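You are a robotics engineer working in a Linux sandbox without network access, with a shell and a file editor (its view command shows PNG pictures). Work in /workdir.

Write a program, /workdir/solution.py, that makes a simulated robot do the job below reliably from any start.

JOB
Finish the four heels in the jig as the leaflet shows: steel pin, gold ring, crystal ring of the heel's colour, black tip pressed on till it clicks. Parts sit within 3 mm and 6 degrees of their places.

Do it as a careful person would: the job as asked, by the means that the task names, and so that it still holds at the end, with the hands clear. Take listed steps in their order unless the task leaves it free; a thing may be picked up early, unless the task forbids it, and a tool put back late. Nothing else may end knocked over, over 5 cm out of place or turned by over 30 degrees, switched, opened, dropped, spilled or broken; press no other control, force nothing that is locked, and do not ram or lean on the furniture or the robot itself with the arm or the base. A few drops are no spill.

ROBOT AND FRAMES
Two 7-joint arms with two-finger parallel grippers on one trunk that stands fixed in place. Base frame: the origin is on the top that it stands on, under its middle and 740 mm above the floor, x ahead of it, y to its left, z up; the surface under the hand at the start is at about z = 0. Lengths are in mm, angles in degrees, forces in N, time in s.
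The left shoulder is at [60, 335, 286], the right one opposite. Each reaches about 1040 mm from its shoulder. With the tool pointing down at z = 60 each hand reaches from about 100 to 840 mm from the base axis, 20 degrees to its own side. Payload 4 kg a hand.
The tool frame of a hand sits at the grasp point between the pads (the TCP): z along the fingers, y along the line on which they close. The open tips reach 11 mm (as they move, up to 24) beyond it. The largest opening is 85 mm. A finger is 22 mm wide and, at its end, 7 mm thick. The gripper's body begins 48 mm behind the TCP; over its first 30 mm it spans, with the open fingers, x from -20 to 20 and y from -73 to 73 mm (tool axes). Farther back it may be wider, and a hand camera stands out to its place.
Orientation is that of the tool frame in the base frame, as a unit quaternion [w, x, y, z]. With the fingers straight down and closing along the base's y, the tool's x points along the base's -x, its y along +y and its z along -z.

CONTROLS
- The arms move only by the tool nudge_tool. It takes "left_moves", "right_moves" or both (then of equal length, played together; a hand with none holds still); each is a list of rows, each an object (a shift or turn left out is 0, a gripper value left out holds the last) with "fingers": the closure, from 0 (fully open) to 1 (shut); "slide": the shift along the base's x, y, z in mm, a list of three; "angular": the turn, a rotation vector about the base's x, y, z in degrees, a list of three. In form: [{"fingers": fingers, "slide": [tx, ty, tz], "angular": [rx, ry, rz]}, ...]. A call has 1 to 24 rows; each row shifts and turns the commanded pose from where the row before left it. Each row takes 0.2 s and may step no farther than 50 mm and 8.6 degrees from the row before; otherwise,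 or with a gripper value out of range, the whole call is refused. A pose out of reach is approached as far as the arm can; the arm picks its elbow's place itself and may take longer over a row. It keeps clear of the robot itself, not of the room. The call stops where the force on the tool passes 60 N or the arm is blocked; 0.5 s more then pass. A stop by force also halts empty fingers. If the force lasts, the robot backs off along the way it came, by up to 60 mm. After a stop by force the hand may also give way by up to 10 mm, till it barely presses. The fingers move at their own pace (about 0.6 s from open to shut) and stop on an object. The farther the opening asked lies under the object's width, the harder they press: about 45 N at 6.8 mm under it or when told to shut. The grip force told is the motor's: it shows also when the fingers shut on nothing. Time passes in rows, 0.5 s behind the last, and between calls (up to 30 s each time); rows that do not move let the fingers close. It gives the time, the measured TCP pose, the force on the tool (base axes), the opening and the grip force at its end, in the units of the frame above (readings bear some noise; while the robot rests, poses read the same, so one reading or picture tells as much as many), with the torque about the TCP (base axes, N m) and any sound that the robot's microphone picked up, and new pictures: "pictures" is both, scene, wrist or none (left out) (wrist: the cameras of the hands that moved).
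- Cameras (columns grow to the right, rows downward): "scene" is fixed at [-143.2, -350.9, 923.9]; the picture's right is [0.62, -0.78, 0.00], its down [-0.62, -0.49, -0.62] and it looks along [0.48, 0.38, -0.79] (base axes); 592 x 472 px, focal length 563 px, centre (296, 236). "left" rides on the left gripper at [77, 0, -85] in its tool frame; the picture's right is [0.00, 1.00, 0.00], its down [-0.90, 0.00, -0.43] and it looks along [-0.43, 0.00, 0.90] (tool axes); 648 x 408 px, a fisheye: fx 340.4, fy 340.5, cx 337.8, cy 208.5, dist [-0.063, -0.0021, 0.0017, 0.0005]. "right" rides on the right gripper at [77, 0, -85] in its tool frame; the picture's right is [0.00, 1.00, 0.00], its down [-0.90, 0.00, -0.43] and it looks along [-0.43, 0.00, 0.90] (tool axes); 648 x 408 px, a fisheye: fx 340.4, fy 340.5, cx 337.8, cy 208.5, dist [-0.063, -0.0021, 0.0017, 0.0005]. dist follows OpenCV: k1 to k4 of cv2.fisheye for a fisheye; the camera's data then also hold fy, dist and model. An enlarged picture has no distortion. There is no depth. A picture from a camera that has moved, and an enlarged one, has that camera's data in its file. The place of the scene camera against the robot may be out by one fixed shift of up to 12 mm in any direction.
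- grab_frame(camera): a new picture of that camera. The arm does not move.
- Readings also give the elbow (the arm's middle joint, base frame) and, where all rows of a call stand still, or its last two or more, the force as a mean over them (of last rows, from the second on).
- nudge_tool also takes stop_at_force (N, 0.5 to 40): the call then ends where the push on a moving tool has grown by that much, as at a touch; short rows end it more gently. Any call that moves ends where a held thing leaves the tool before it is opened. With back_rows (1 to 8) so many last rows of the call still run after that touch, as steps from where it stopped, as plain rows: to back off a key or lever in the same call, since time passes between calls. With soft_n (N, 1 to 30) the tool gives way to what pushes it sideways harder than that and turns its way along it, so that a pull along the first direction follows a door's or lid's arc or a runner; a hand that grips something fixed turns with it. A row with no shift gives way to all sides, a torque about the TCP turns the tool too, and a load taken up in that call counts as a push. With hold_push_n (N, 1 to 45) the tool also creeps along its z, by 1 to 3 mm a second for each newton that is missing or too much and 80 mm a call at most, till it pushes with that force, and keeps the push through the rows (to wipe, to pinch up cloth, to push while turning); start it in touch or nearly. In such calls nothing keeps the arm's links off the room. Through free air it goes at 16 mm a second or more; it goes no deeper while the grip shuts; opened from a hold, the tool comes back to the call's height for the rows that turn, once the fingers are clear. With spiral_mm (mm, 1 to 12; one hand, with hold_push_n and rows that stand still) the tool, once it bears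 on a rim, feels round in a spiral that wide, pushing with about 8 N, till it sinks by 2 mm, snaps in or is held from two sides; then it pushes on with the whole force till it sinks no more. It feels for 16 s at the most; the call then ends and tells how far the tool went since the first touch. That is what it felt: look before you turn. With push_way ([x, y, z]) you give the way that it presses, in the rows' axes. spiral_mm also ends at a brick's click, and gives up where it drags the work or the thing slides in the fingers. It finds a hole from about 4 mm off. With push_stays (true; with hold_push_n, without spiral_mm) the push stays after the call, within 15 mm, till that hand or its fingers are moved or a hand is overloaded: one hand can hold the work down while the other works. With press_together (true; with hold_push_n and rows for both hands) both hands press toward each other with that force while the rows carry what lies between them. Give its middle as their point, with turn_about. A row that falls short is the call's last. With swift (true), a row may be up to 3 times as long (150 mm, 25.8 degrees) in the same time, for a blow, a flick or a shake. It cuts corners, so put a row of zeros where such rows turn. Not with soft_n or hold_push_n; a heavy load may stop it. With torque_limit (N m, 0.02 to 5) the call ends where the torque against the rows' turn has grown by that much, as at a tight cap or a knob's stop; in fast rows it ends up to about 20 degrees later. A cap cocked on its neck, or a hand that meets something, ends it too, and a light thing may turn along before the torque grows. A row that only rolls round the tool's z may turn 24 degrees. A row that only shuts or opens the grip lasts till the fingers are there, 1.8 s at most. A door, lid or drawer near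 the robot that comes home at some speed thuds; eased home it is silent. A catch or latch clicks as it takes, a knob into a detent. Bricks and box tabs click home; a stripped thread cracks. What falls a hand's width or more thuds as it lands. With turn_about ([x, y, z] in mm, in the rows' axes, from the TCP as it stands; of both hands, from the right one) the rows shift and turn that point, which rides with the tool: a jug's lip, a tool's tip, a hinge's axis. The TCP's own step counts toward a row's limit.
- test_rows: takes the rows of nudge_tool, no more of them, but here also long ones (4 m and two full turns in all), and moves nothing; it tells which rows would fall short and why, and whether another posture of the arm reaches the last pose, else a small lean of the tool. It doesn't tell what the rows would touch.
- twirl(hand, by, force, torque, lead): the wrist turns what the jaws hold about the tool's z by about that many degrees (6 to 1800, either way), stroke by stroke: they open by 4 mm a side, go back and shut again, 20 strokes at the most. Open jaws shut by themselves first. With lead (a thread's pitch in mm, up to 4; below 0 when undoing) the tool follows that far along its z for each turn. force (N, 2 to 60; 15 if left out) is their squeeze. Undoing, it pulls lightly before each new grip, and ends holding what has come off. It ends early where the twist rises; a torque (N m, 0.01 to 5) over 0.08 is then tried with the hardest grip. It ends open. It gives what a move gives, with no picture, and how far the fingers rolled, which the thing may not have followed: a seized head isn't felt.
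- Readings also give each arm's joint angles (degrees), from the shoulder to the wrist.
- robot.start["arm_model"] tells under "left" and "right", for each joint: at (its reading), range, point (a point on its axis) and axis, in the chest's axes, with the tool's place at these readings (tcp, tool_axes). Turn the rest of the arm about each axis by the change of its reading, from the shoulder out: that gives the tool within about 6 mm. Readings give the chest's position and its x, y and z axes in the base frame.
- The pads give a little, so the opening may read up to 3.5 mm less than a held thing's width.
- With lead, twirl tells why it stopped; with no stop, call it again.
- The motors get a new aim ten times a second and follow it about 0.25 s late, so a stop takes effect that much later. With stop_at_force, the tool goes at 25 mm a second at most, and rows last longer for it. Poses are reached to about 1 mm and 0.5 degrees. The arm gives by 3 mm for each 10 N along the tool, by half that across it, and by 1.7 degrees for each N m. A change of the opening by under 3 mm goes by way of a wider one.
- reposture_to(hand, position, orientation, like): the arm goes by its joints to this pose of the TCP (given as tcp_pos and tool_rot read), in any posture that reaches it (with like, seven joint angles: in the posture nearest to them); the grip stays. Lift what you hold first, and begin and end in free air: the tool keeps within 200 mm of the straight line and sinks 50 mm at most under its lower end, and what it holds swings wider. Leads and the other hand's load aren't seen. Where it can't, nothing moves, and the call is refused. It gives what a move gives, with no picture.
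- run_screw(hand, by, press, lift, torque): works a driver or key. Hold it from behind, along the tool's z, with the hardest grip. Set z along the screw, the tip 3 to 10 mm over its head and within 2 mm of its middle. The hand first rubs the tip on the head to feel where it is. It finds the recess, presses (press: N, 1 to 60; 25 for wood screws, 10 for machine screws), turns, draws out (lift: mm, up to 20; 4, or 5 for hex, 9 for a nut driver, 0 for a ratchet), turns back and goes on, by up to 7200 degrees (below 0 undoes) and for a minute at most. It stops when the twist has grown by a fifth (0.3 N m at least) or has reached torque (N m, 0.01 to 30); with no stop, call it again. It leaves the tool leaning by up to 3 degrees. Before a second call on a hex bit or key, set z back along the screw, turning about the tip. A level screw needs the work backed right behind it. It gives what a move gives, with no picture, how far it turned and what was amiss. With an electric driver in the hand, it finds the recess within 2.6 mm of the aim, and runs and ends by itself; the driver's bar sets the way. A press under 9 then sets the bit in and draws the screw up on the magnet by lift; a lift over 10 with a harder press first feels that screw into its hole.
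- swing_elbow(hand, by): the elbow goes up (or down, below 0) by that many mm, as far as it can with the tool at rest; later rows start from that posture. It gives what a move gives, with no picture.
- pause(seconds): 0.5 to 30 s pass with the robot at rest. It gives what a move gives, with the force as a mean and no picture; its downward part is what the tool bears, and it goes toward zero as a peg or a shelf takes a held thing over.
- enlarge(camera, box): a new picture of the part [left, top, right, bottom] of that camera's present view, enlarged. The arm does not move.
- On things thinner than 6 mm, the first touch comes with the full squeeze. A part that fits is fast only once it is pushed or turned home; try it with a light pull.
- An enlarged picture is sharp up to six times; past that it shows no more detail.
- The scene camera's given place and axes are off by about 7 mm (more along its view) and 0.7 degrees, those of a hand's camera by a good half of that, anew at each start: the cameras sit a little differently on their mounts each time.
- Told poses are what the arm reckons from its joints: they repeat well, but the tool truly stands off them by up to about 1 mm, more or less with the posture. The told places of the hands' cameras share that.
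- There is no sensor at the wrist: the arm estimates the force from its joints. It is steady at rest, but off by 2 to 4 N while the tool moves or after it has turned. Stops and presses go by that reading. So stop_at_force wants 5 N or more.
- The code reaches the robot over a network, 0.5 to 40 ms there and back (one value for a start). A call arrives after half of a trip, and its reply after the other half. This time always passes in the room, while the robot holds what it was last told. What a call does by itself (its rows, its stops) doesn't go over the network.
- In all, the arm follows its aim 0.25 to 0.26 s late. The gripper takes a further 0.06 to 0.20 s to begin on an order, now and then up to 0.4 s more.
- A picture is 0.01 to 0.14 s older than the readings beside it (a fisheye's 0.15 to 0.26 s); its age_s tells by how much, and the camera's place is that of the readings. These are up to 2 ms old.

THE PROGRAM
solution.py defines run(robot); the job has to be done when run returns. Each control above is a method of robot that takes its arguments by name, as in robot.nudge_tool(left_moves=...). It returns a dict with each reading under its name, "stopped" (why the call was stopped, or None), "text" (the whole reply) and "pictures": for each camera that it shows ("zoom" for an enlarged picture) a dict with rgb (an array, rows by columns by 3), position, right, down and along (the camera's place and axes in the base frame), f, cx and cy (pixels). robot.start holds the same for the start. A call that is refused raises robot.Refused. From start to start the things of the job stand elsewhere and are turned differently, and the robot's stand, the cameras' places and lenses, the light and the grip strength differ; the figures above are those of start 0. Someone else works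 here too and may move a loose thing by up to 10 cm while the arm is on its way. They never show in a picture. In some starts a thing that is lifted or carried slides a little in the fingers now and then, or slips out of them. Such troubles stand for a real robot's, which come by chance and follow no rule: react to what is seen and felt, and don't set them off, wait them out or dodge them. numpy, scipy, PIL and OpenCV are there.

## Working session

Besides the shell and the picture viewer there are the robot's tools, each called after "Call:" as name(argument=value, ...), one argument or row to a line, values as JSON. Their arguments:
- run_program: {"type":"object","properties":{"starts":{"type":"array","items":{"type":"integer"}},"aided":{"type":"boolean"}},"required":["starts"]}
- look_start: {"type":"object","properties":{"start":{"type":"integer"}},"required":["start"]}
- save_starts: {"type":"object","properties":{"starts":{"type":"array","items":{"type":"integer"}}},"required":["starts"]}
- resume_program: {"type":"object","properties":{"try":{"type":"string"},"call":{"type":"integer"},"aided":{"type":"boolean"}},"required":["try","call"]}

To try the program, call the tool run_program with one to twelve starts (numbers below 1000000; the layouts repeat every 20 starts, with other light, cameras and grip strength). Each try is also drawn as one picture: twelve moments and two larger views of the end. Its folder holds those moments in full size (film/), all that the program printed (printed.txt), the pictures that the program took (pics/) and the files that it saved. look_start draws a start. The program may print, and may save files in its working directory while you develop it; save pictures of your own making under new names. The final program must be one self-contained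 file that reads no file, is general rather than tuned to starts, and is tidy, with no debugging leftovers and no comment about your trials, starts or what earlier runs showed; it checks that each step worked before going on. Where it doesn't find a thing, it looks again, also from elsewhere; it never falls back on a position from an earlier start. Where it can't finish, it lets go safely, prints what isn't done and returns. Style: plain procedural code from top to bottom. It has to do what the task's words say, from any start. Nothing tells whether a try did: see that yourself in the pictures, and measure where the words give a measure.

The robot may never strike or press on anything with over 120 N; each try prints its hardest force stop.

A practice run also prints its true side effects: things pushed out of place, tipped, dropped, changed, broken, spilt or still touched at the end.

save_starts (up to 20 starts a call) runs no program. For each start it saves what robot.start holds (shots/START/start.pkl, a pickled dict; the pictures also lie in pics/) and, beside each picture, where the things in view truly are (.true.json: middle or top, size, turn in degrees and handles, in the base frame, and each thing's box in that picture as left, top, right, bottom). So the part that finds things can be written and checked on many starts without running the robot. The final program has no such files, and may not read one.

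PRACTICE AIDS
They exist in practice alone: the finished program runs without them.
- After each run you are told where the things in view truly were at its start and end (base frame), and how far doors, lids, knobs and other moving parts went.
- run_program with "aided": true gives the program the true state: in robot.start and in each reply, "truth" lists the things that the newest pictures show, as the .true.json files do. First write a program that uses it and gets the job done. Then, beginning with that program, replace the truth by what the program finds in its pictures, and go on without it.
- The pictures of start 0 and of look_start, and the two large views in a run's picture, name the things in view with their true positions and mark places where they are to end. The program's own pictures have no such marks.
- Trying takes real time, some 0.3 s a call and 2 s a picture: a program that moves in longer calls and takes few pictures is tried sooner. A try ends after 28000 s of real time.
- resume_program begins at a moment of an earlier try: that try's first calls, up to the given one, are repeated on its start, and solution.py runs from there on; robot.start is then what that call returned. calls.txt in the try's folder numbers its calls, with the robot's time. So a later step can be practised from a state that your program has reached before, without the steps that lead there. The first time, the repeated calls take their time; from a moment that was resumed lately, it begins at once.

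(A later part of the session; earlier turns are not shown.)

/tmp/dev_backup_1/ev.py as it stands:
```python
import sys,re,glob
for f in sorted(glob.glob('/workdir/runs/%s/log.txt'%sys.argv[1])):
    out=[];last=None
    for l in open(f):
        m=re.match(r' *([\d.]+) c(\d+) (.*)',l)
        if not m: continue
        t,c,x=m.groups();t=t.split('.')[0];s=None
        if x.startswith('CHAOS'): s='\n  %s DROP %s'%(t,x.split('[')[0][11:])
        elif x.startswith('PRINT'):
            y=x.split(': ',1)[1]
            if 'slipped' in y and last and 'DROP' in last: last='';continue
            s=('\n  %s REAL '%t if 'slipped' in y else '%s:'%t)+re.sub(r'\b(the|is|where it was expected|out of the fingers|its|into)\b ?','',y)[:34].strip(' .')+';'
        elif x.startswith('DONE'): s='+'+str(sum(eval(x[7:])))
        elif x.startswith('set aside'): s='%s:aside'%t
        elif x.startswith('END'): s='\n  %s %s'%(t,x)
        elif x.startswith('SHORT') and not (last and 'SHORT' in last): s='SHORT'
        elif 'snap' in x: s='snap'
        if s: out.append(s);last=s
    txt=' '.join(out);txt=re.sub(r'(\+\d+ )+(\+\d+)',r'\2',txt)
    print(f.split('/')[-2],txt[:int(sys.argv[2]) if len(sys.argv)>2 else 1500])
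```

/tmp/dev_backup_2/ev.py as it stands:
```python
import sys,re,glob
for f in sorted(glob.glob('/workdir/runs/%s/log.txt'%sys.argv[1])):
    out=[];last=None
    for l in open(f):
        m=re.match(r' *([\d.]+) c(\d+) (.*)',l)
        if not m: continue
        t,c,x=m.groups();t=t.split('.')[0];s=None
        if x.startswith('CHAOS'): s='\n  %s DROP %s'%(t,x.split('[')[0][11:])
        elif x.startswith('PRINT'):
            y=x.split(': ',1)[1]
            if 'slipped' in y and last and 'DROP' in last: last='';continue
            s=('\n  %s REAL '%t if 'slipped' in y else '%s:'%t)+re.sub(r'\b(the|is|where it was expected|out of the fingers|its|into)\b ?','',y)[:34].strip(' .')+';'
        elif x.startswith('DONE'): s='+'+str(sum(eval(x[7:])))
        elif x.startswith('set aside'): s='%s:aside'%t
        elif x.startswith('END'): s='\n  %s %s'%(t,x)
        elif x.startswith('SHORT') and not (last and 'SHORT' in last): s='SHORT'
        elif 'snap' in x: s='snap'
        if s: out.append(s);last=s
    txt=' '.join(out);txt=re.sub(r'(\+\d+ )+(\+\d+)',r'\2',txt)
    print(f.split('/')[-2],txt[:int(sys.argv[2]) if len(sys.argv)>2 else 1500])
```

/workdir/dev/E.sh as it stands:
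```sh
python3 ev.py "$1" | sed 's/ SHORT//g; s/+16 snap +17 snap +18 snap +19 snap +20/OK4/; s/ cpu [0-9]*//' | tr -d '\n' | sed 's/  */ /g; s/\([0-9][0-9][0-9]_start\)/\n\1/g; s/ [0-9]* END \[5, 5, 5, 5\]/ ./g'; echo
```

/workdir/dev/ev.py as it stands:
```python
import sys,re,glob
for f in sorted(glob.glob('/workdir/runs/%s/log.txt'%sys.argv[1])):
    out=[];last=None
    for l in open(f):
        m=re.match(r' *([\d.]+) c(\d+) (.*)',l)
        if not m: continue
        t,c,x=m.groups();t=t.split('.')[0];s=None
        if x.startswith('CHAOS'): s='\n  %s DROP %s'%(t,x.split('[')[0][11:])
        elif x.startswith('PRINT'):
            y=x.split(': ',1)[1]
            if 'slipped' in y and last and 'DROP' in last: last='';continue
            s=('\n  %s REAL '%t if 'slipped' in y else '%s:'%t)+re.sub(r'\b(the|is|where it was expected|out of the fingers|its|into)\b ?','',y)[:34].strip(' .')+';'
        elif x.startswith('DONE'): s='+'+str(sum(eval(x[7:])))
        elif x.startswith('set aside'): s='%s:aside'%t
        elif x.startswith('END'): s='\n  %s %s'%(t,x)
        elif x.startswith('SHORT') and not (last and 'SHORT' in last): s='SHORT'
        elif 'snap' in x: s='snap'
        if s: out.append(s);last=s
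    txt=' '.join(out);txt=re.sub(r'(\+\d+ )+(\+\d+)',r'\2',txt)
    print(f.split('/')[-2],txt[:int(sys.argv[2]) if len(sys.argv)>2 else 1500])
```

Call:
run_program(
  starts=[69,70,71,72,73,74,75,76,77,78,79,80],
)

```text
start 69: the program ran to its end; ended at 1638 s after 953 calls; force stops 0; side effects: none; picture: runs/023_start69/film.png
truly, at the start (base frame, mm): heel jig middle [444.0, 243.0, 19.0], turned 91.0 degrees; pink heel middle [526.0, 299.0, 42.0], turned -101.0 degrees; steel heel pin middle [480.0, 55.0, 39.0], turned -90.0 degrees; gold ring middle [261.0, 299.0, 13.0], turned -119.0 degrees; pink crystal ring middle [239.0, -164.0, 13.0], turned -141.0 degrees; pink heel middle [349.0, 550.0, 42.0], turned 11.0 degrees; steel heel pin middle [480.0, 15.0, 39.0], turned -90.0 degrees; gold ring middle [373.0, -151.0, 13.0], turned -2.0 degrees; pink crystal ring middle [368.0, 220.0, 13.0], turned -128.0 degrees; purple heel middle [518.0, 613.0, 42.0], turned 6.0 degrees; steel heel pin middle [480.0, -25.0, 39.0], turned -90.0 degrees; gold ring middle [232.0, 93.0, 13.0], turned -37.0 degrees; purple crystal ring middle [326.0, 170.0, 13.0], turned 98.0 degrees; purple heel middle [180.0, 412.0, 36.0], turned -47.0 degrees; steel heel pin middle [480.0, -65.0, 39.0], turned -90.0 degrees; gold ring middle [219.0, -95.0, 13.0], turned 45.0 degrees
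truly, at the end (base frame, mm): heel jig middle [444.0, 243.0, 19.0], turned 91.0 degrees; pink heel middle [441.0, 207.0, 54.0], turned 91.0 degrees; gold ring middle [437.0, 279.0, 90.0], turned -125.0 degrees; pink crystal ring middle [439.0, 206.0, 98.0], turned -72.0 degrees; pink heel middle [441.0, 135.0, 54.0], turned 90.0 degrees; steel heel pin middle [439.0, 207.0, 85.0], turned -94.0 degrees; gold ring middle [439.0, 207.0, 90.0], turned -55.0 degrees; pink crystal ring middle [440.0, 134.0, 98.0], turned -108.0 degrees; purple heel middle [438.0, 352.0, 54.0], turned 91.0 degrees; steel heel pin middle [437.0, 279.0, 85.0], turned -82.0 degrees; gold ring middle [439.0, 134.0, 90.0], turned -29.0 degrees; purple crystal ring middle [437.0, 279.0, 98.0], turned 99.0 degrees; purple heel middle [439.0, 279.0, 54.0], turned 91.0 degrees; gold ring middle [436.0, 352.0, 90.0], turned -5.0 degrees; purple crystal ring middle [436.0, 352.0, 98.0], turned 58.0 degrees; black heel tip middle [436.0, 352.0, 108.0], turned 38.0 degrees

start 70: the program ran to its end; ended at 1054 s after 700 calls; force stops 0; side effects: none; picture: runs/023_start70/film.png
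truly, at the start (base frame, mm): heel jig middle [445.0, 170.0, 19.0], turned -90.0 degrees; pink heel middle [306.0, 235.0, 42.0], turned -104.0 degrees; steel heel pin middle [480.0, -45.0, 39.0], turned -90.0 degrees; gold ring middle [250.0, 98.0, 13.0], turned 146.0 degrees; pink crystal ring middle [576.0, -128.0, 13.0], turned 19.0 degrees; pink heel middle [252.0, 542.0, 42.0], turned 172.0 degrees; steel heel pin middle [480.0, -85.0, 39.0], turned -90.0 degrees; gold ring middle [348.0, 83.0, 13.0], turned 38.0 degrees; pink crystal ring middle [199.0, 45.0, 9.0], turned 179.0 degrees; purple heel middle [513.0, 501.0, 42.0], turned 145.0 degrees; steel heel pin middle [480.0, -125.0, 39.0], turned -90.0 degrees; gold ring middle [549.0, -193.0, 13.0], turned 101.0 degrees; purple crystal ring middle [288.0, -31.0, 13.0], turned -122.0 degrees; purple heel middle [269.0, 408.0, 42.0], turned -164.0 degrees; steel heel pin middle [480.0, -165.0, 39.0], turned -90.0 degrees; gold ring middle [193.0, -85.0, 4.0], turned 19.0 degrees
truly, at the end (base frame, mm): heel jig middle [445.0, 170.0, 19.0], turned -90.0 degrees; pink heel middle [448.0, 278.0, 54.0], turned -90.0 degrees; gold ring middle [451.0, 62.0, 90.0], turned 145.0 degrees; pink crystal ring middle [450.0, 278.0, 98.0], turned 49.0 degrees; pink heel middle [449.0, 206.0, 54.0], turned -89.0 degrees; steel heel pin middle [451.0, 207.0, 85.0], turned -89.0 degrees; gold ring middle [450.0, 207.0, 90.0], turned 47.0 degrees; pink crystal ring middle [450.0, 207.0, 98.0], turned 121.0 degrees; purple heel middle [449.0, 62.0, 54.0], turned -91.0 degrees; steel heel pin middle [451.0, 134.0, 85.0], turned -84.0 degrees; gold ring middle [450.0, 278.0, 90.0], turned 100.0 degrees; purple crystal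 ring middle [451.0, 134.0, 98.0], turned -124.0 degrees; purple heel middle [449.0, 134.0, 54.0], turned -89.0 degrees; steel heel pin middle [451.0, 62.0, 85.0], turned -92.0 degrees; gold ring middle [451.0, 134.0, 90.0], turned 41.0 degrees; purple crystal ring middle [451.0, 63.0, 98.0], turned -179.0 degrees

start 71: the program ran to its end; ended at 1372 s after 836 calls; force stops 0; side effects: none; picture: runs/023_start71/film.png
truly, at the start (base frame, mm): heel jig middle [445.0, 170.0, 19.0], turned -90.0 degrees; pink heel middle [246.0, 246.0, 42.0], turned 96.0 degrees; steel heel pin middle [480.0, -45.0, 39.0], turned -90.0 degrees; gold ring middle [362.0, 81.0, 13.0], turned -179.0 degrees; pink crystal ring middle [288.0, 139.0, 13.0], turned 168.0 degrees; pink heel middle [511.0, 534.0, 42.0], turned 156.0 degrees; steel heel pin middle [480.0, -85.0, 39.0], turned -90.0 degrees; gold ring middle [535.0, -166.0, 13.0], turned -102.0 degrees; pink crystal ring middle [543.0, 104.0, 13.0], turned 79.0 degrees; purple heel middle [345.0, 521.0, 42.0], turned 86.0 degrees; steel heel pin middle [480.0, -125.0, 39.0], turned -90.0 degrees; gold ring middle [191.0, -130.0, 4.0], turned 98.0 degrees; purple crystal ring middle [217.0, 55.0, 13.0], turned 164.0 degrees; purple heel middle [253.0, 328.0, 42.0], turned 23.0 degrees; steel heel pin middle [480.0, -165.0, 39.0], turned -90.0 degrees; gold ring middle [208.0, -191.0, 13.0], turned -126.0 degrees
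truly, at the end (base frame, mm): heel jig middle [445.0, 170.0, 19.0], turned -90.0 degrees; pink heel middle [448.0, 206.0, 54.0], turned -90.0 degrees; steel heel pin middle [451.0, 278.0, 85.0], turned -90.0 degrees; gold ring middle [451.0, 61.0, 90.0], turned -173.0 degrees; pink crystal ring middle [451.0, 278.0, 98.0], turned 169.0 degrees; pink heel middle [449.0, 278.0, 54.0], turned -89.0 degrees; gold ring middle [450.0, 278.0, 90.0], turned -153.0 degrees; pink crystal ring middle [450.0, 207.0, 98.0], turned 79.0 degrees; purple heel middle [450.0, 62.0, 54.0], turned -90.0 degrees; steel heel pin middle [451.0, 135.0, 85.0], turned -158.0 degrees; gold ring middle [451.0, 135.0, 90.0], turned 158.0 degrees; purple crystal ring middle [451.0, 61.0, 98.0], turned 163.0 degrees; purple heel middle [449.0, 134.0, 54.0], turned -90.0 degrees; steel heel pin middle [451.0, 62.0, 85.0], turned -54.0 degrees; gold ring middle [450.0, 206.0, 90.0], turned -76.0 degrees; purple crystal ring middle [451.0, 135.0, 98.0], turned 11.0 degrees

start 72: the program ran to its end; ended at 1014 s after 654 calls; force stops 0; side effects: none; picture: runs/023_start72/film.png
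truly, at the start (base frame, mm): heel jig middle [395.0, 220.0, 19.0], turned -90.0 degrees; pink heel middle [176.0, 289.0, 42.0], turned -158.0 degrees; steel heel pin middle [430.0, 5.0, 39.0], turned -90.0 degrees; gold ring middle [321.0, -208.0, 13.0], turned 78.0 degrees; pink crystal ring middle [222.0, 182.0, 13.0], turned -89.0 degrees; pink heel middle [335.0, 472.0, 42.0], turned -61.0 degrees; steel heel pin middle [430.0, -35.0, 39.0], turned -90.0 degrees; gold ring middle [367.0, -176.0, 13.0], turned -163.0 degrees; pink crystal ring middle [410.0, -199.0, 13.0], turned -52.0 degrees; purple heel middle [307.0, 267.0, 42.0], turned 26.0 degrees; steel heel pin middle [430.0, -75.0, 39.0], turned -90.0 degrees; gold ring middle [274.0, -130.0, 13.0], turned 58.0 degrees; purple crystal ring middle [345.0, -140.0, 13.0], turned 77.0 degrees; purple heel middle [232.0, 368.0, 42.0], turned -116.0 degrees; steel heel pin middle [430.0, -115.0, 39.0], turned -90.0 degrees; gold ring middle [161.0, 18.0, 13.0], turned 63.0 degrees
truly, at the end (base frame, mm): heel jig middle [395.0, 220.0, 19.0], turned -90.0 degrees; pink heel middle [400.0, 328.0, 54.0], turned -90.0 degrees; gold ring middle [401.0, 112.0, 90.0], turned 79.0 degrees; pink crystal ring middle [402.0, 256.0, 98.0], turned -99.0 degrees; pink heel middle [400.0, 256.0, 54.0], turned -89.0 degrees; gold ring middle [402.0, 328.0, 90.0], turned 146.0 degrees; pink crystal ring middle [402.0, 328.0, 98.0], turned -31.0 degrees; purple heel middle [399.0, 113.0, 54.0], turned -90.0 degrees; steel heel pin middle [401.0, 184.0, 85.0], turned -90.0 degrees; gold ring middle [402.0, 256.0, 90.0], turned 78.0 degrees; purple crystal ring middle [401.0, 112.0, 98.0], turned 80.0 degrees; purple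 heel middle [399.0, 184.0, 54.0], turned -89.0 degrees; steel heel pin middle [401.0, 113.0, 85.0], turned -125.0 degrees; gold ring middle [402.0, 184.0, 90.0], turned 102.0 degrees; purple crystal ring middle [402.0, 185.0, 98.0], turned -68.0 degrees; black heel tip middle [401.0, 184.0, 108.0], turned -70.0 degrees

start 73: the program ran to its end; ended at 1081 s after 702 calls; force stops 0; side effects: none; picture: runs/023_start73/film.png
truly, at the start (base frame, mm): heel jig middle [383.0, 284.0, 19.0], turned 3.0 degrees; pink heel middle [531.0, 564.0, 42.0], turned -125.0 degrees; steel heel pin middle [480.0, 55.0, 39.0], turned -90.0 degrees; gold ring middle [283.0, 203.0, 13.0], turned -79.0 degrees; pink crystal ring middle [359.0, 169.0, 13.0], turned 63.0 degrees; pink heel middle [321.0, 522.0, 42.0], turned -16.0 degrees; steel heel pin middle [480.0, 15.0, 39.0], turned -90.0 degrees; gold ring middle [224.0, 60.0, 13.0], turned 115.0 degrees; pink crystal ring middle [403.0, -60.0, 13.0], turned 78.0 degrees; purple heel middle [480.0, 494.0, 42.0], turned -6.0 degrees; steel heel pin middle [480.0, -25.0, 39.0], turned -90.0 degrees; gold ring middle [555.0, -48.0, 13.0], turned 120.0 degrees; purple crystal ring middle [287.0, -174.0, 13.0], turned 98.0 degrees; purple heel middle [411.0, 509.0, 42.0], turned -105.0 degrees; steel heel pin middle [480.0, -65.0, 39.0], turned -90.0 degrees; gold ring middle [311.0, 133.0, 13.0], turned 62.0 degrees
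truly, at the end (base frame, mm): heel jig middle [383.0, 284.0, 19.0], turned 2.0 degrees; pink heel middle [346.0, 287.0, 54.0], turned 2.0 degrees; gold ring middle [345.0, 289.0, 90.0], turned -79.0 degrees; pink crystal ring middle [346.0, 289.0, 98.0], turned 64.0 degrees; pink heel middle [275.0, 283.0, 54.0], turned 3.0 degrees; gold ring middle [491.0, 294.0, 90.0], turned 33.0 degrees; pink crystal ring middle [275.0, 285.0, 98.0], turned 92.0 degrees; purple heel middle [491.0, 292.0, 54.0], turned 2.0 degrees; gold ring middle [275.0, 285.0, 90.0], turned 162.0 degrees; purple crystal ring middle [418.0, 291.0, 98.0], turned 148.0 degrees; purple heel middle [418.0, 290.0, 54.0], turned 3.0 degrees; steel heel pin middle [491.0, 294.0, 85.0], turned -91.0 degrees; gold ring middle [418.0, 292.0, 90.0], turned 31.0 degrees; purple crystal ring middle [490.0, 294.0, 98.0], turned 151.0 degrees; black heel tip middle [274.0, 285.0, 108.0], turned 106.0 degrees; black heel tip middle [346.0, 289.0, 108.0], turned -100.0 degrees

start 74: the program ran to its end; ended at 1265 s after 776 calls; force stops 0; side effects: none; picture: runs/023_start74/film.png
truly, at the start (base frame, mm): heel jig middle [335.0, 237.0, 19.0], turned 6.0 degrees; pink heel middle [430.0, 346.0, 42.0], turned 171.0 degrees; steel heel pin middle [480.0, -45.0, 39.0], turned -90.0 degrees; gold ring middle [232.0, 87.0, 13.0], turned -113.0 degrees; pink crystal ring middle [456.0, 36.0, 13.0], turned 110.0 degrees; pink heel middle [314.0, 473.0, 42.0], turned -34.0 degrees; steel heel pin middle [480.0, -85.0, 39.0], turned -90.0 degrees; gold ring middle [410.0, -247.0, 13.0], turned -102.0 degrees; pink crystal ring middle [556.0, -48.0, 13.0], turned 65.0 degrees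; purple heel middle [442.0, 127.0, 42.0], turned 156.0 degrees; steel heel pin middle [480.0, -125.0, 39.0], turned -90.0 degrees; gold ring middle [230.0, 18.0, 13.0], turned 165.0 degrees; purple crystal ring middle [511.0, 56.0, 13.0], turned -32.0 degrees; purple heel middle [182.0, 369.0, 37.0], turned -84.0 degrees; steel heel pin middle [480.0, -165.0, 39.0], turned -90.0 degrees; gold ring middle [446.0, -225.0, 13.0], turned -169.0 degrees
truly, at the end (base frame, mm): heel jig middle [335.0, 237.0, 19.0], turned 6.0 degrees; pink heel middle [298.0, 238.0, 54.0], turned 6.0 degrees; gold ring middle [298.0, 240.0, 90.0], turned -81.0 degrees; pink crystal ring middle [227.0, 233.0, 98.0], turned 111.0 degrees; steel heel pin middle [298.0, 240.0, 85.0], turned -89.0 degrees; pink crystal ring middle [298.0, 239.0, 98.0], turned 69.0 degrees; purple heel middle [442.0, 252.0, 54.0], turned 7.0 degrees; steel heel pin middle [370.0, 247.0, 85.0], turned -103.0 degrees; gold ring middle [442.0, 254.0, 90.0], turned -171.0 degrees; purple crystal ring middle [370.0, 248.0, 98.0], turned -31.0 degrees; purple heel middle [371.0, 245.0, 54.0], turned 6.0 degrees; steel heel pin middle [442.0, 254.0, 85.0], turned -105.0 degrees; gold ring middle [371.0, 248.0, 90.0], turned -158.0 degrees; purple crystal ring middle [442.0, 254.0, 98.0], turned 84.0 degrees; black heel tip middle [370.0, 247.0, 108.0], turned 7.0 degrees; black heel tip middle [442.0, 254.0, 108.0], turned 32.0 degrees

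start 75: the program ran to its end; ended at 1208 s after 711 calls; force stops 0; side effects: none; picture: runs/023_start75/film.png
truly, at the start (base frame, mm): heel jig middle [301.0, 116.0, 19.0], turned -172.0 degrees; pink heel middle [517.0, 163.0, 42.0], turned 35.0 degrees; steel heel pin middle [480.0, -145.0, 39.0], turned -90.0 degrees; gold ring middle [477.0, -354.0, 13.0], turned 100.0 degrees; pink crystal ring middle [337.0, -13.0, 13.0], turned 142.0 degrees; pink heel middle [278.0, 460.0, 42.0], turned -40.0 degrees; steel heel pin middle [480.0, -185.0, 39.0], turned -90.0 degrees; gold ring middle [469.0, -45.0, 13.0], turned -64.0 degrees; pink crystal ring middle [578.0, -282.0, 13.0], turned 143.0 degrees; purple heel middle [499.0, 231.0, 42.0], turned -30.0 degrees; steel heel pin middle [480.0, -225.0, 39.0], turned -90.0 degrees; gold ring middle [417.0, -338.0, 13.0], turned -63.0 degrees; purple crystal ring middle [355.0, -163.0, 13.0], turned -78.0 degrees; purple heel middle [228.0, 392.0, 42.0], turned 64.0 degrees; steel heel pin middle [480.0, -265.0, 39.0], turned -90.0 degrees; gold ring middle [335.0, -67.0, 13.0], turned 163.0 degrees
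truly, at the end (base frame, mm): heel jig middle [301.0, 116.0, 19.0], turned -172.0 degrees; pink heel middle [337.0, 117.0, 54.0], turned -174.0 degrees; gold ring middle [266.0, 106.0, 90.0], turned 140.0 degrees; pink heel middle [409.0, 127.0, 54.0], turned -173.0 degrees; pink crystal ring middle [337.0, 115.0, 98.0], turned 143.0 degrees; purple heel middle [195.0, 98.0, 54.0], turned -172.0 degrees; gold ring middle [337.0, 115.0, 90.0], turned -32.0 degrees; purple crystal ring middle [195.0, 96.0, 98.0], turned -57.0 degrees; purple heel middle [266.0, 108.0, 54.0], turned -172.0 degrees; gold ring middle [196.0, 96.0, 90.0], turned 164.0 degrees; purple crystal ring middle [266.0, 106.0, 98.0], turned -2.0 degrees; black heel tip middle [196.0, 96.0, 108.0], turned 47.0 degrees; black heel tip middle [266.0, 106.0, 108.0], turned -70.0 degrees; black heel tip middle [409.0, 125.0, 108.0], turned 70.0 degrees; black heel tip middle [338.0, 115.0, 108.0], turned -83.0 degrees; folded teal t-shirt middle [384.0, -582.0, 29.0], turned -89.0 degrees

start 76: the program ran to its end; ended at 982 s after 652 calls; force stops 0; side effects: none; picture: runs/023_start76/film.png
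truly, at the start (base frame, mm): heel jig middle [445.0, 420.0, 19.0], turned -90.0 degrees; pink heel middle [181.0, 515.0, 36.0], turned -62.0 degrees; steel heel pin middle [480.0, 205.0, 39.0], turned -90.0 degrees; gold ring middle [245.0, -9.0, 13.0], turned 140.0 degrees; pink crystal ring middle [275.0, 450.0, 13.0], turned -123.0 degrees; pink heel middle [291.0, 592.0, 42.0], turned -62.0 degrees; steel heel pin middle [480.0, 165.0, 39.0], turned -90.0 degrees; gold ring middle [360.0, 3.0, 13.0], turned -136.0 degrees; pink crystal ring middle [525.0, 129.0, 13.0], turned -4.0 degrees; purple heel middle [466.0, 812.0, 42.0], turned -14.0 degrees; steel heel pin middle [480.0, 125.0, 39.0], turned -90.0 degrees; gold ring middle [171.0, 267.0, 4.0], turned 78.0 degrees; purple crystal ring middle [452.0, 12.0, 13.0], turned 162.0 degrees; purple heel middle [455.0, 626.0, 42.0], turned -164.0 degrees; steel heel pin middle [480.0, 85.0, 39.0], turned -90.0 degrees; gold ring middle [567.0, 52.0, 13.0], turned -155.0 degrees
truly, at the end (base frame, mm): heel jig middle [445.0, 420.0, 19.0], turned -90.0 degrees; pink heel middle [448.0, 528.0, 54.0], turned -91.0 degrees; steel heel pin middle [450.0, 528.0, 85.0], turned -80.0 degrees; gold ring middle [451.0, 312.0, 90.0], turned 69.0 degrees; pink crystal ring middle [450.0, 528.0, 98.0], turned -126.0 degrees; pink heel middle [449.0, 457.0, 54.0], turned -90.0 degrees; steel heel pin middle [451.0, 457.0, 85.0], turned -68.0 degrees; gold ring middle [451.0, 457.0, 90.0], turned -101.0 degrees; pink crystal ring middle [451.0, 456.0, 98.0], turned -6.0 degrees; purple heel middle [449.0, 312.0, 54.0], turned -91.0 degrees; steel heel pin middle [451.0, 385.0, 85.0], turned -84.0 degrees; gold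 ring middle [451.0, 385.0, 90.0], turned 8.0 degrees; purple crystal ring middle [451.0, 385.0, 98.0], turned -167.0 degrees; purple heel middle [449.0, 385.0, 54.0], turned -90.0 degrees; gold ring middle [451.0, 528.0, 90.0], turned -135.0 degrees; purple crystal ring middle [451.0, 313.0, 98.0], turned -175.0 degrees

start 77: the program ran to its end; ended at 1061 s after 687 calls; force stops 0; side effects: none; picture: runs/023_start77/film.png
truly, at the start (base frame, mm): heel jig middle [399.0, 263.0, 19.0], turned 174.0 degrees; pink heel middle [233.0, 520.0, 42.0], turned 23.0 degrees; steel heel pin middle [480.0, -45.0, 39.0], turned -90.0 degrees; gold ring middle [310.0, -163.0, 13.0], turned 146.0 degrees; pink crystal ring middle [191.0, -110.0, 4.0], turned -21.0 degrees; pink heel middle [411.0, 532.0, 42.0], turned 20.0 degrees; steel heel pin middle [480.0, -85.0, 39.0], turned -90.0 degrees; gold ring middle [183.0, 193.0, 4.0], turned 112.0 degrees; pink crystal ring middle [276.0, 98.0, 13.0], turned 118.0 degrees; purple heel middle [303.0, 531.0, 42.0], turned 5.0 degrees; steel heel pin middle [480.0, -125.0, 39.0], turned -90.0 degrees; gold ring middle [357.0, 66.0, 13.0], turned -153.0 degrees; purple crystal ring middle [244.0, -159.0, 13.0], turned 23.0 degrees; purple heel middle [491.0, 558.0, 42.0], turned 168.0 degrees; steel heel pin middle [480.0, -165.0, 39.0], turned -90.0 degrees; gold ring middle [303.0, -266.0, 13.0], turned 81.0 degrees
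truly, at the end (base frame, mm): heel jig middle [399.0, 263.0, 19.0], turned 174.0 degrees; pink heel middle [435.0, 255.0, 54.0], turned 174.0 degrees; gold ring middle [435.0, 253.0, 90.0], turned 166.0 degrees; pink crystal ring middle [434.0, 253.0, 98.0], turned 58.0 degrees; pink heel middle [506.0, 247.0, 54.0], turned 173.0 degrees; steel heel pin middle [434.0, 253.0, 85.0], turned -90.0 degrees; gold ring middle [363.0, 261.0, 90.0], turned 47.0 degrees; pink crystal ring middle [506.0, 245.0, 98.0], turned 68.0 degrees; purple heel middle [363.0, 262.0, 54.0], turned 174.0 degrees; steel heel pin middle [363.0, 260.0, 85.0], turned -82.0 degrees; gold ring middle [292.0, 269.0, 90.0], turned -154.0 degrees; purple crystal ring middle [292.0, 269.0, 98.0], turned 23.0 degrees; purple heel middle [292.0, 271.0, 54.0], turned 174.0 degrees; steel heel pin middle [291.0, 269.0, 85.0], turned -103.0 degrees; gold ring middle [506.0, 245.0, 90.0], turned 81.0 degrees; purple crystal ring middle [363.0, 261.0, 98.0], turned 40.0 degrees

start 78: the program ran to its end; ended at 1983 s after 1121 calls; force stops 0; side effects: none; picture: runs/023_start78/film.png
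truly, at the start (base frame, mm): heel jig middle [187.0, 207.0, 18.0], turned -174.0 degrees; pink heel middle [469.0, 549.0, 42.0], turned -105.0 degrees; steel heel pin middle [480.0, -45.0, 39.0], turned -90.0 degrees; gold ring middle [556.0, 228.0, 13.0], turned 131.0 degrees; pink crystal ring middle [402.0, 161.0, 13.0], turned 162.0 degrees; pink heel middle [394.0, 471.0, 42.0], turned 129.0 degrees; steel heel pin middle [480.0, -85.0, 39.0], turned -90.0 degrees; gold ring middle [431.0, -176.0, 13.0], turned 67.0 degrees; pink crystal ring middle [295.0, 5.0, 13.0], turned -168.0 degrees; purple heel middle [518.0, 482.0, 42.0], turned -39.0 degrees; steel heel pin middle [480.0, -125.0, 39.0], turned -90.0 degrees; gold ring middle [352.0, -267.0, 13.0], turned 144.0 degrees; purple crystal ring middle [123.0, -93.0, 4.0], turned 56.0 degrees; purple heel middle [188.0, 337.0, 37.0], turned -101.0 degrees; steel heel pin middle [480.0, -165.0, 39.0], turned -90.0 degrees; gold ring middle [550.0, 58.0, 13.0], turned -130.0 degrees
truly, at the end (base frame, mm): heel jig middle [187.0, 207.0, 18.0], turned -174.0 degrees; pink heel middle [222.0, 207.0, 54.0], turned -174.0 degrees; gold ring middle [291.0, 213.0, 95.0], turned 41.0 degrees; pink crystal ring middle [220.0, 206.0, 99.0], turned 160.0 degrees; pink heel middle [293.0, 215.0, 58.0], turned -174.0 degrees; gold ring middle [221.0, 206.0, 91.0], turned -163.0 degrees; pink crystal ring middle [291.0, 213.0, 103.0], turned -151.0 degrees; purple heel middle [78.0, 192.0, 47.0], turned -174.0 degrees; gold ring middle [76.0, 190.0, 83.0], turned -172.0 degrees; purple crystal ring middle [147.0, 198.0, 95.0], turned -34.0 degrees; purple heel middle [149.0, 199.0, 51.0], turned -174.0 degrees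; gold ring middle [148.0, 198.0, 87.0], turned -159.0 degrees; purple crystal ring middle [76.0, 189.0, 91.0], turned 87.0 degrees; black heel tip middle [290.0, 213.0, 113.0], turned -21.0 degrees; black heel tip middle [75.0, 190.0, 102.0], turned 169.0 degrees; black heel tip middle [219.0, 205.0, 109.0], turned -155.0 degrees

start 79: the program ran to its end; ended at 1155 s after 737 calls; force stops 0; side effects: none; picture: runs/023_start79/film.png
truly, at the start (base frame, mm): heel jig middle [445.0, 370.0, 19.0], turned -90.0 degrees; pink heel middle [244.0, 518.0, 42.0], turned 169.0 degrees; steel heel pin middle [480.0, 155.0, 39.0], turned -90.0 degrees; gold ring middle [229.0, 214.0, 13.0], turned 179.0 degrees; pink crystal ring middle [366.0, 455.0, 13.0], turned 17.0 degrees; pink heel middle [380.0, 606.0, 42.0], turned 70.0 degrees; steel heel pin middle [480.0, 115.0, 39.0], turned -90.0 degrees; gold ring middle [405.0, 163.0, 13.0], turned 39.0 degrees; pink crystal ring middle [312.0, 343.0, 13.0], turned 129.0 degrees; purple heel middle [506.0, 706.0, 42.0], turned -55.0 degrees; steel heel pin middle [480.0, 75.0, 39.0], turned -90.0 degrees; gold ring middle [372.0, 373.0, 13.0], turned -37.0 degrees; purple crystal ring middle [424.0, 85.0, 13.0], turned 177.0 degrees; purple heel middle [190.0, 439.0, 39.0], turned 25.0 degrees; steel heel pin middle [480.0, 35.0, 39.0], turned -90.0 degrees; gold ring middle [537.0, 282.0, 13.0], turned 39.0 degrees
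truly, at the end (base frame, mm): heel jig middle [445.0, 370.0, 19.0], turned -90.0 degrees; pink heel middle [450.0, 479.0, 54.0], turned -90.0 degrees; gold ring middle [451.0, 263.0, 90.0], turned 149.0 degrees; pink crystal ring middle [451.0, 479.0, 98.0], turned 17.0 degrees; pink heel middle [449.0, 407.0, 54.0], turned -90.0 degrees; pink crystal ring middle [452.0, 407.0, 98.0], turned 129.0 degrees; purple heel middle [450.0, 335.0, 54.0], turned -90.0 degrees; purple crystal ring middle [451.0, 262.0, 98.0], turned -173.0 degrees; purple heel middle [449.0, 262.0, 54.0], turned -90.0 degrees; purple crystal ring middle [451.0, 335.0, 98.0], turned -21.0 degrees; black heel tip middle [451.0, 262.0, 108.0], turned 150.0 degrees; black heel tip middle [452.0, 479.0, 108.0], turned -99.0 degrees; black heel tip middle [452.0, 335.0, 108.0], turned -57.0 degrees; black heel tip middle [451.0, 407.0, 108.0], turned 82.0 degrees; folded teal t-shirt middle [384.0, -282.0, 29.0], turned -89.0 degrees; folded teal t-shirt middle [391.0, -279.0, 9.0], turned -91.0 degrees

start 80: the program ran to its end; ended at 1025 s after 685 calls; force stops 0; side effects: none; picture: runs/023_start80/film.png
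truly, at the start (base frame, mm): heel jig middle [445.0, 70.0, 19.0], turned -90.0 degrees; pink heel middle [410.0, 386.0, 42.0], turned -148.0 degrees; steel heel pin middle [480.0, -145.0, 39.0], turned -90.0 degrees; gold ring middle [271.0, 147.0, 13.0], turned -165.0 degrees; pink crystal ring middle [191.0, 149.0, 4.0], turned -154.0 degrees; pink heel middle [316.0, 456.0, 42.0], turned -9.0 degrees; steel heel pin middle [480.0, -185.0, 39.0], turned -90.0 degrees; gold ring middle [251.0, -312.0, 13.0], turned 54.0 degrees; pink crystal ring middle [303.0, 53.0, 13.0], turned 151.0 degrees; purple heel middle [545.0, 297.0, 42.0], turned 180.0 degrees; steel heel pin middle [480.0, -225.0, 39.0], turned -90.0 degrees; gold ring middle [356.0, 85.0, 13.0], turned -70.0 degrees; purple crystal ring middle [306.0, -3.0, 13.0], turned 75.0 degrees; purple heel middle [272.0, 236.0, 42.0], turned -114.0 degrees; steel heel pin middle [480.0, -265.0, 39.0], turned -90.0 degrees; gold ring middle [208.0, -148.0, 13.0], turned 89.0 degrees
truly, at the end (base frame, mm): heel jig middle [445.0, 70.0, 19.0], turned -90.0 degrees; pink heel middle [449.0, 179.0, 54.0], turned -90.0 degrees; steel heel pin middle [451.0, 179.0, 85.0], turned -90.0 degrees; gold ring middle [451.0, 179.0, 90.0], turned -171.0 degrees; pink crystal ring middle [451.0, 106.0, 98.0], turned 175.0 degrees; pink heel middle [449.0, 106.0, 54.0], turned -90.0 degrees; steel heel pin middle [450.0, 106.0, 85.0], turned -91.0 degrees; gold ring middle [451.0, -38.0, 90.0], turned 55.0 degrees; pink crystal ring middle [451.0, 179.0, 98.0], turned 152.0 degrees; purple heel middle [449.0, -38.0, 54.0], turned -90.0 degrees; steel heel pin middle [451.0, 35.0, 85.0], turned -91.0 degrees; gold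 ring middle [451.0, 34.0, 90.0], turned -70.0 degrees; purple crystal ring middle [451.0, 35.0, 98.0], turned 75.0 degrees; purple heel middle [449.0, 35.0, 54.0], turned -91.0 degrees; steel heel pin middle [451.0, -38.0, 85.0], turned -85.0 degrees; gold ring middle [450.0, 105.0, 90.0], turned 109.0 degrees
```

```bash
cd /workdir/dev; bash E.sh '023_*' 2>&1 | head -150
```

```text
023_start69 133 REAL pink heel slipped; 270:aside 328 REAL purple heel slipped; 449:aside +3 634 REAL purple heel slipped; 755:aside +8 999 REAL gold ring slipped; OK4 .
023_start70 OK4 .
023_start71 +3 315 REAL purple heel slipped; +6 539 REAL steel pin slipped; 624 REAL steel pin slipped; OK4 .
023_start72 101:no pink heel shows; OK4 .
023_start73 +1 150:no pink heel shows; OK4 .
023_start74 +3 299 REAL purple heel slipped; +7 +9 672:fingers missed gold ring; OK4 .
023_start75 +16 snap +17 932 REAL black tip slipped; snap +18 snap +19 snap +20 .
023_start76 OK4 .
023_start77 OK4 .
023_start78 102:no pink heel shows; 205 REAL pink heel slipped; +4 +7 702 REAL steel pin slipped; 808:pocket 4 holds 2 parts, not 1; 829:aside +11 1056 REAL gold ring slipped; 1163:pocket 4 holds 1 parts, not 2; 1175:aside +15 1526 REAL purple crystal ring slipped; +16 snap +17 snap +18 1735 REAL black tip slipped; 1844:aside 1872:aside snap +19 snap +20 .
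023_start79 +11 +13 715:fingers missed pink crystal ring; +16 snap +17 snap +18 snap +19 1076:aside 1113:aside snap +20 .
023_start80 +13 OK4 .
```

```bash
cd /workdir/dev; cat E.sh; cat L.sh; ls -d /workdir/*/ ; ls /workdir/runs 2>/dev/null | tail -14
```

```text
python3 ev.py "$1" | sed 's/ SHORT//g; s/+16 snap +17 snap +18 snap +19 snap +20/OK4/; s/ cpu [0-9]*//' | tr -d '\n' | sed 's/  */ /g; s/\([0-9][0-9][0-9]_start\)/\n\1/g; s/ [0-9]* END \[5, 5, 5, 5\]/ ./g'; echo
awk -v a=$2 -v b=$3 '$1>=a && $1<=b' /workdir/runs/$1/log.txt | grep -vE "swing_elbow|reposture_to (l|r)| cal | jig | parts |PRINT|${4:-zzz}" | sed 's/  */ /g; s/TROUBLE in/T/' | cut -c1-120 | uniq
/workdir/dev/
/workdir/pics/
/workdir/runs/
/workdir/shots/
/workdir/start0/
022_start67
022_start68
023_start69
023_start70
023_start71
023_start72
023_start73
023_start74
023_start75
023_start76
023_start77
023_start78
023_start79
023_start80
```

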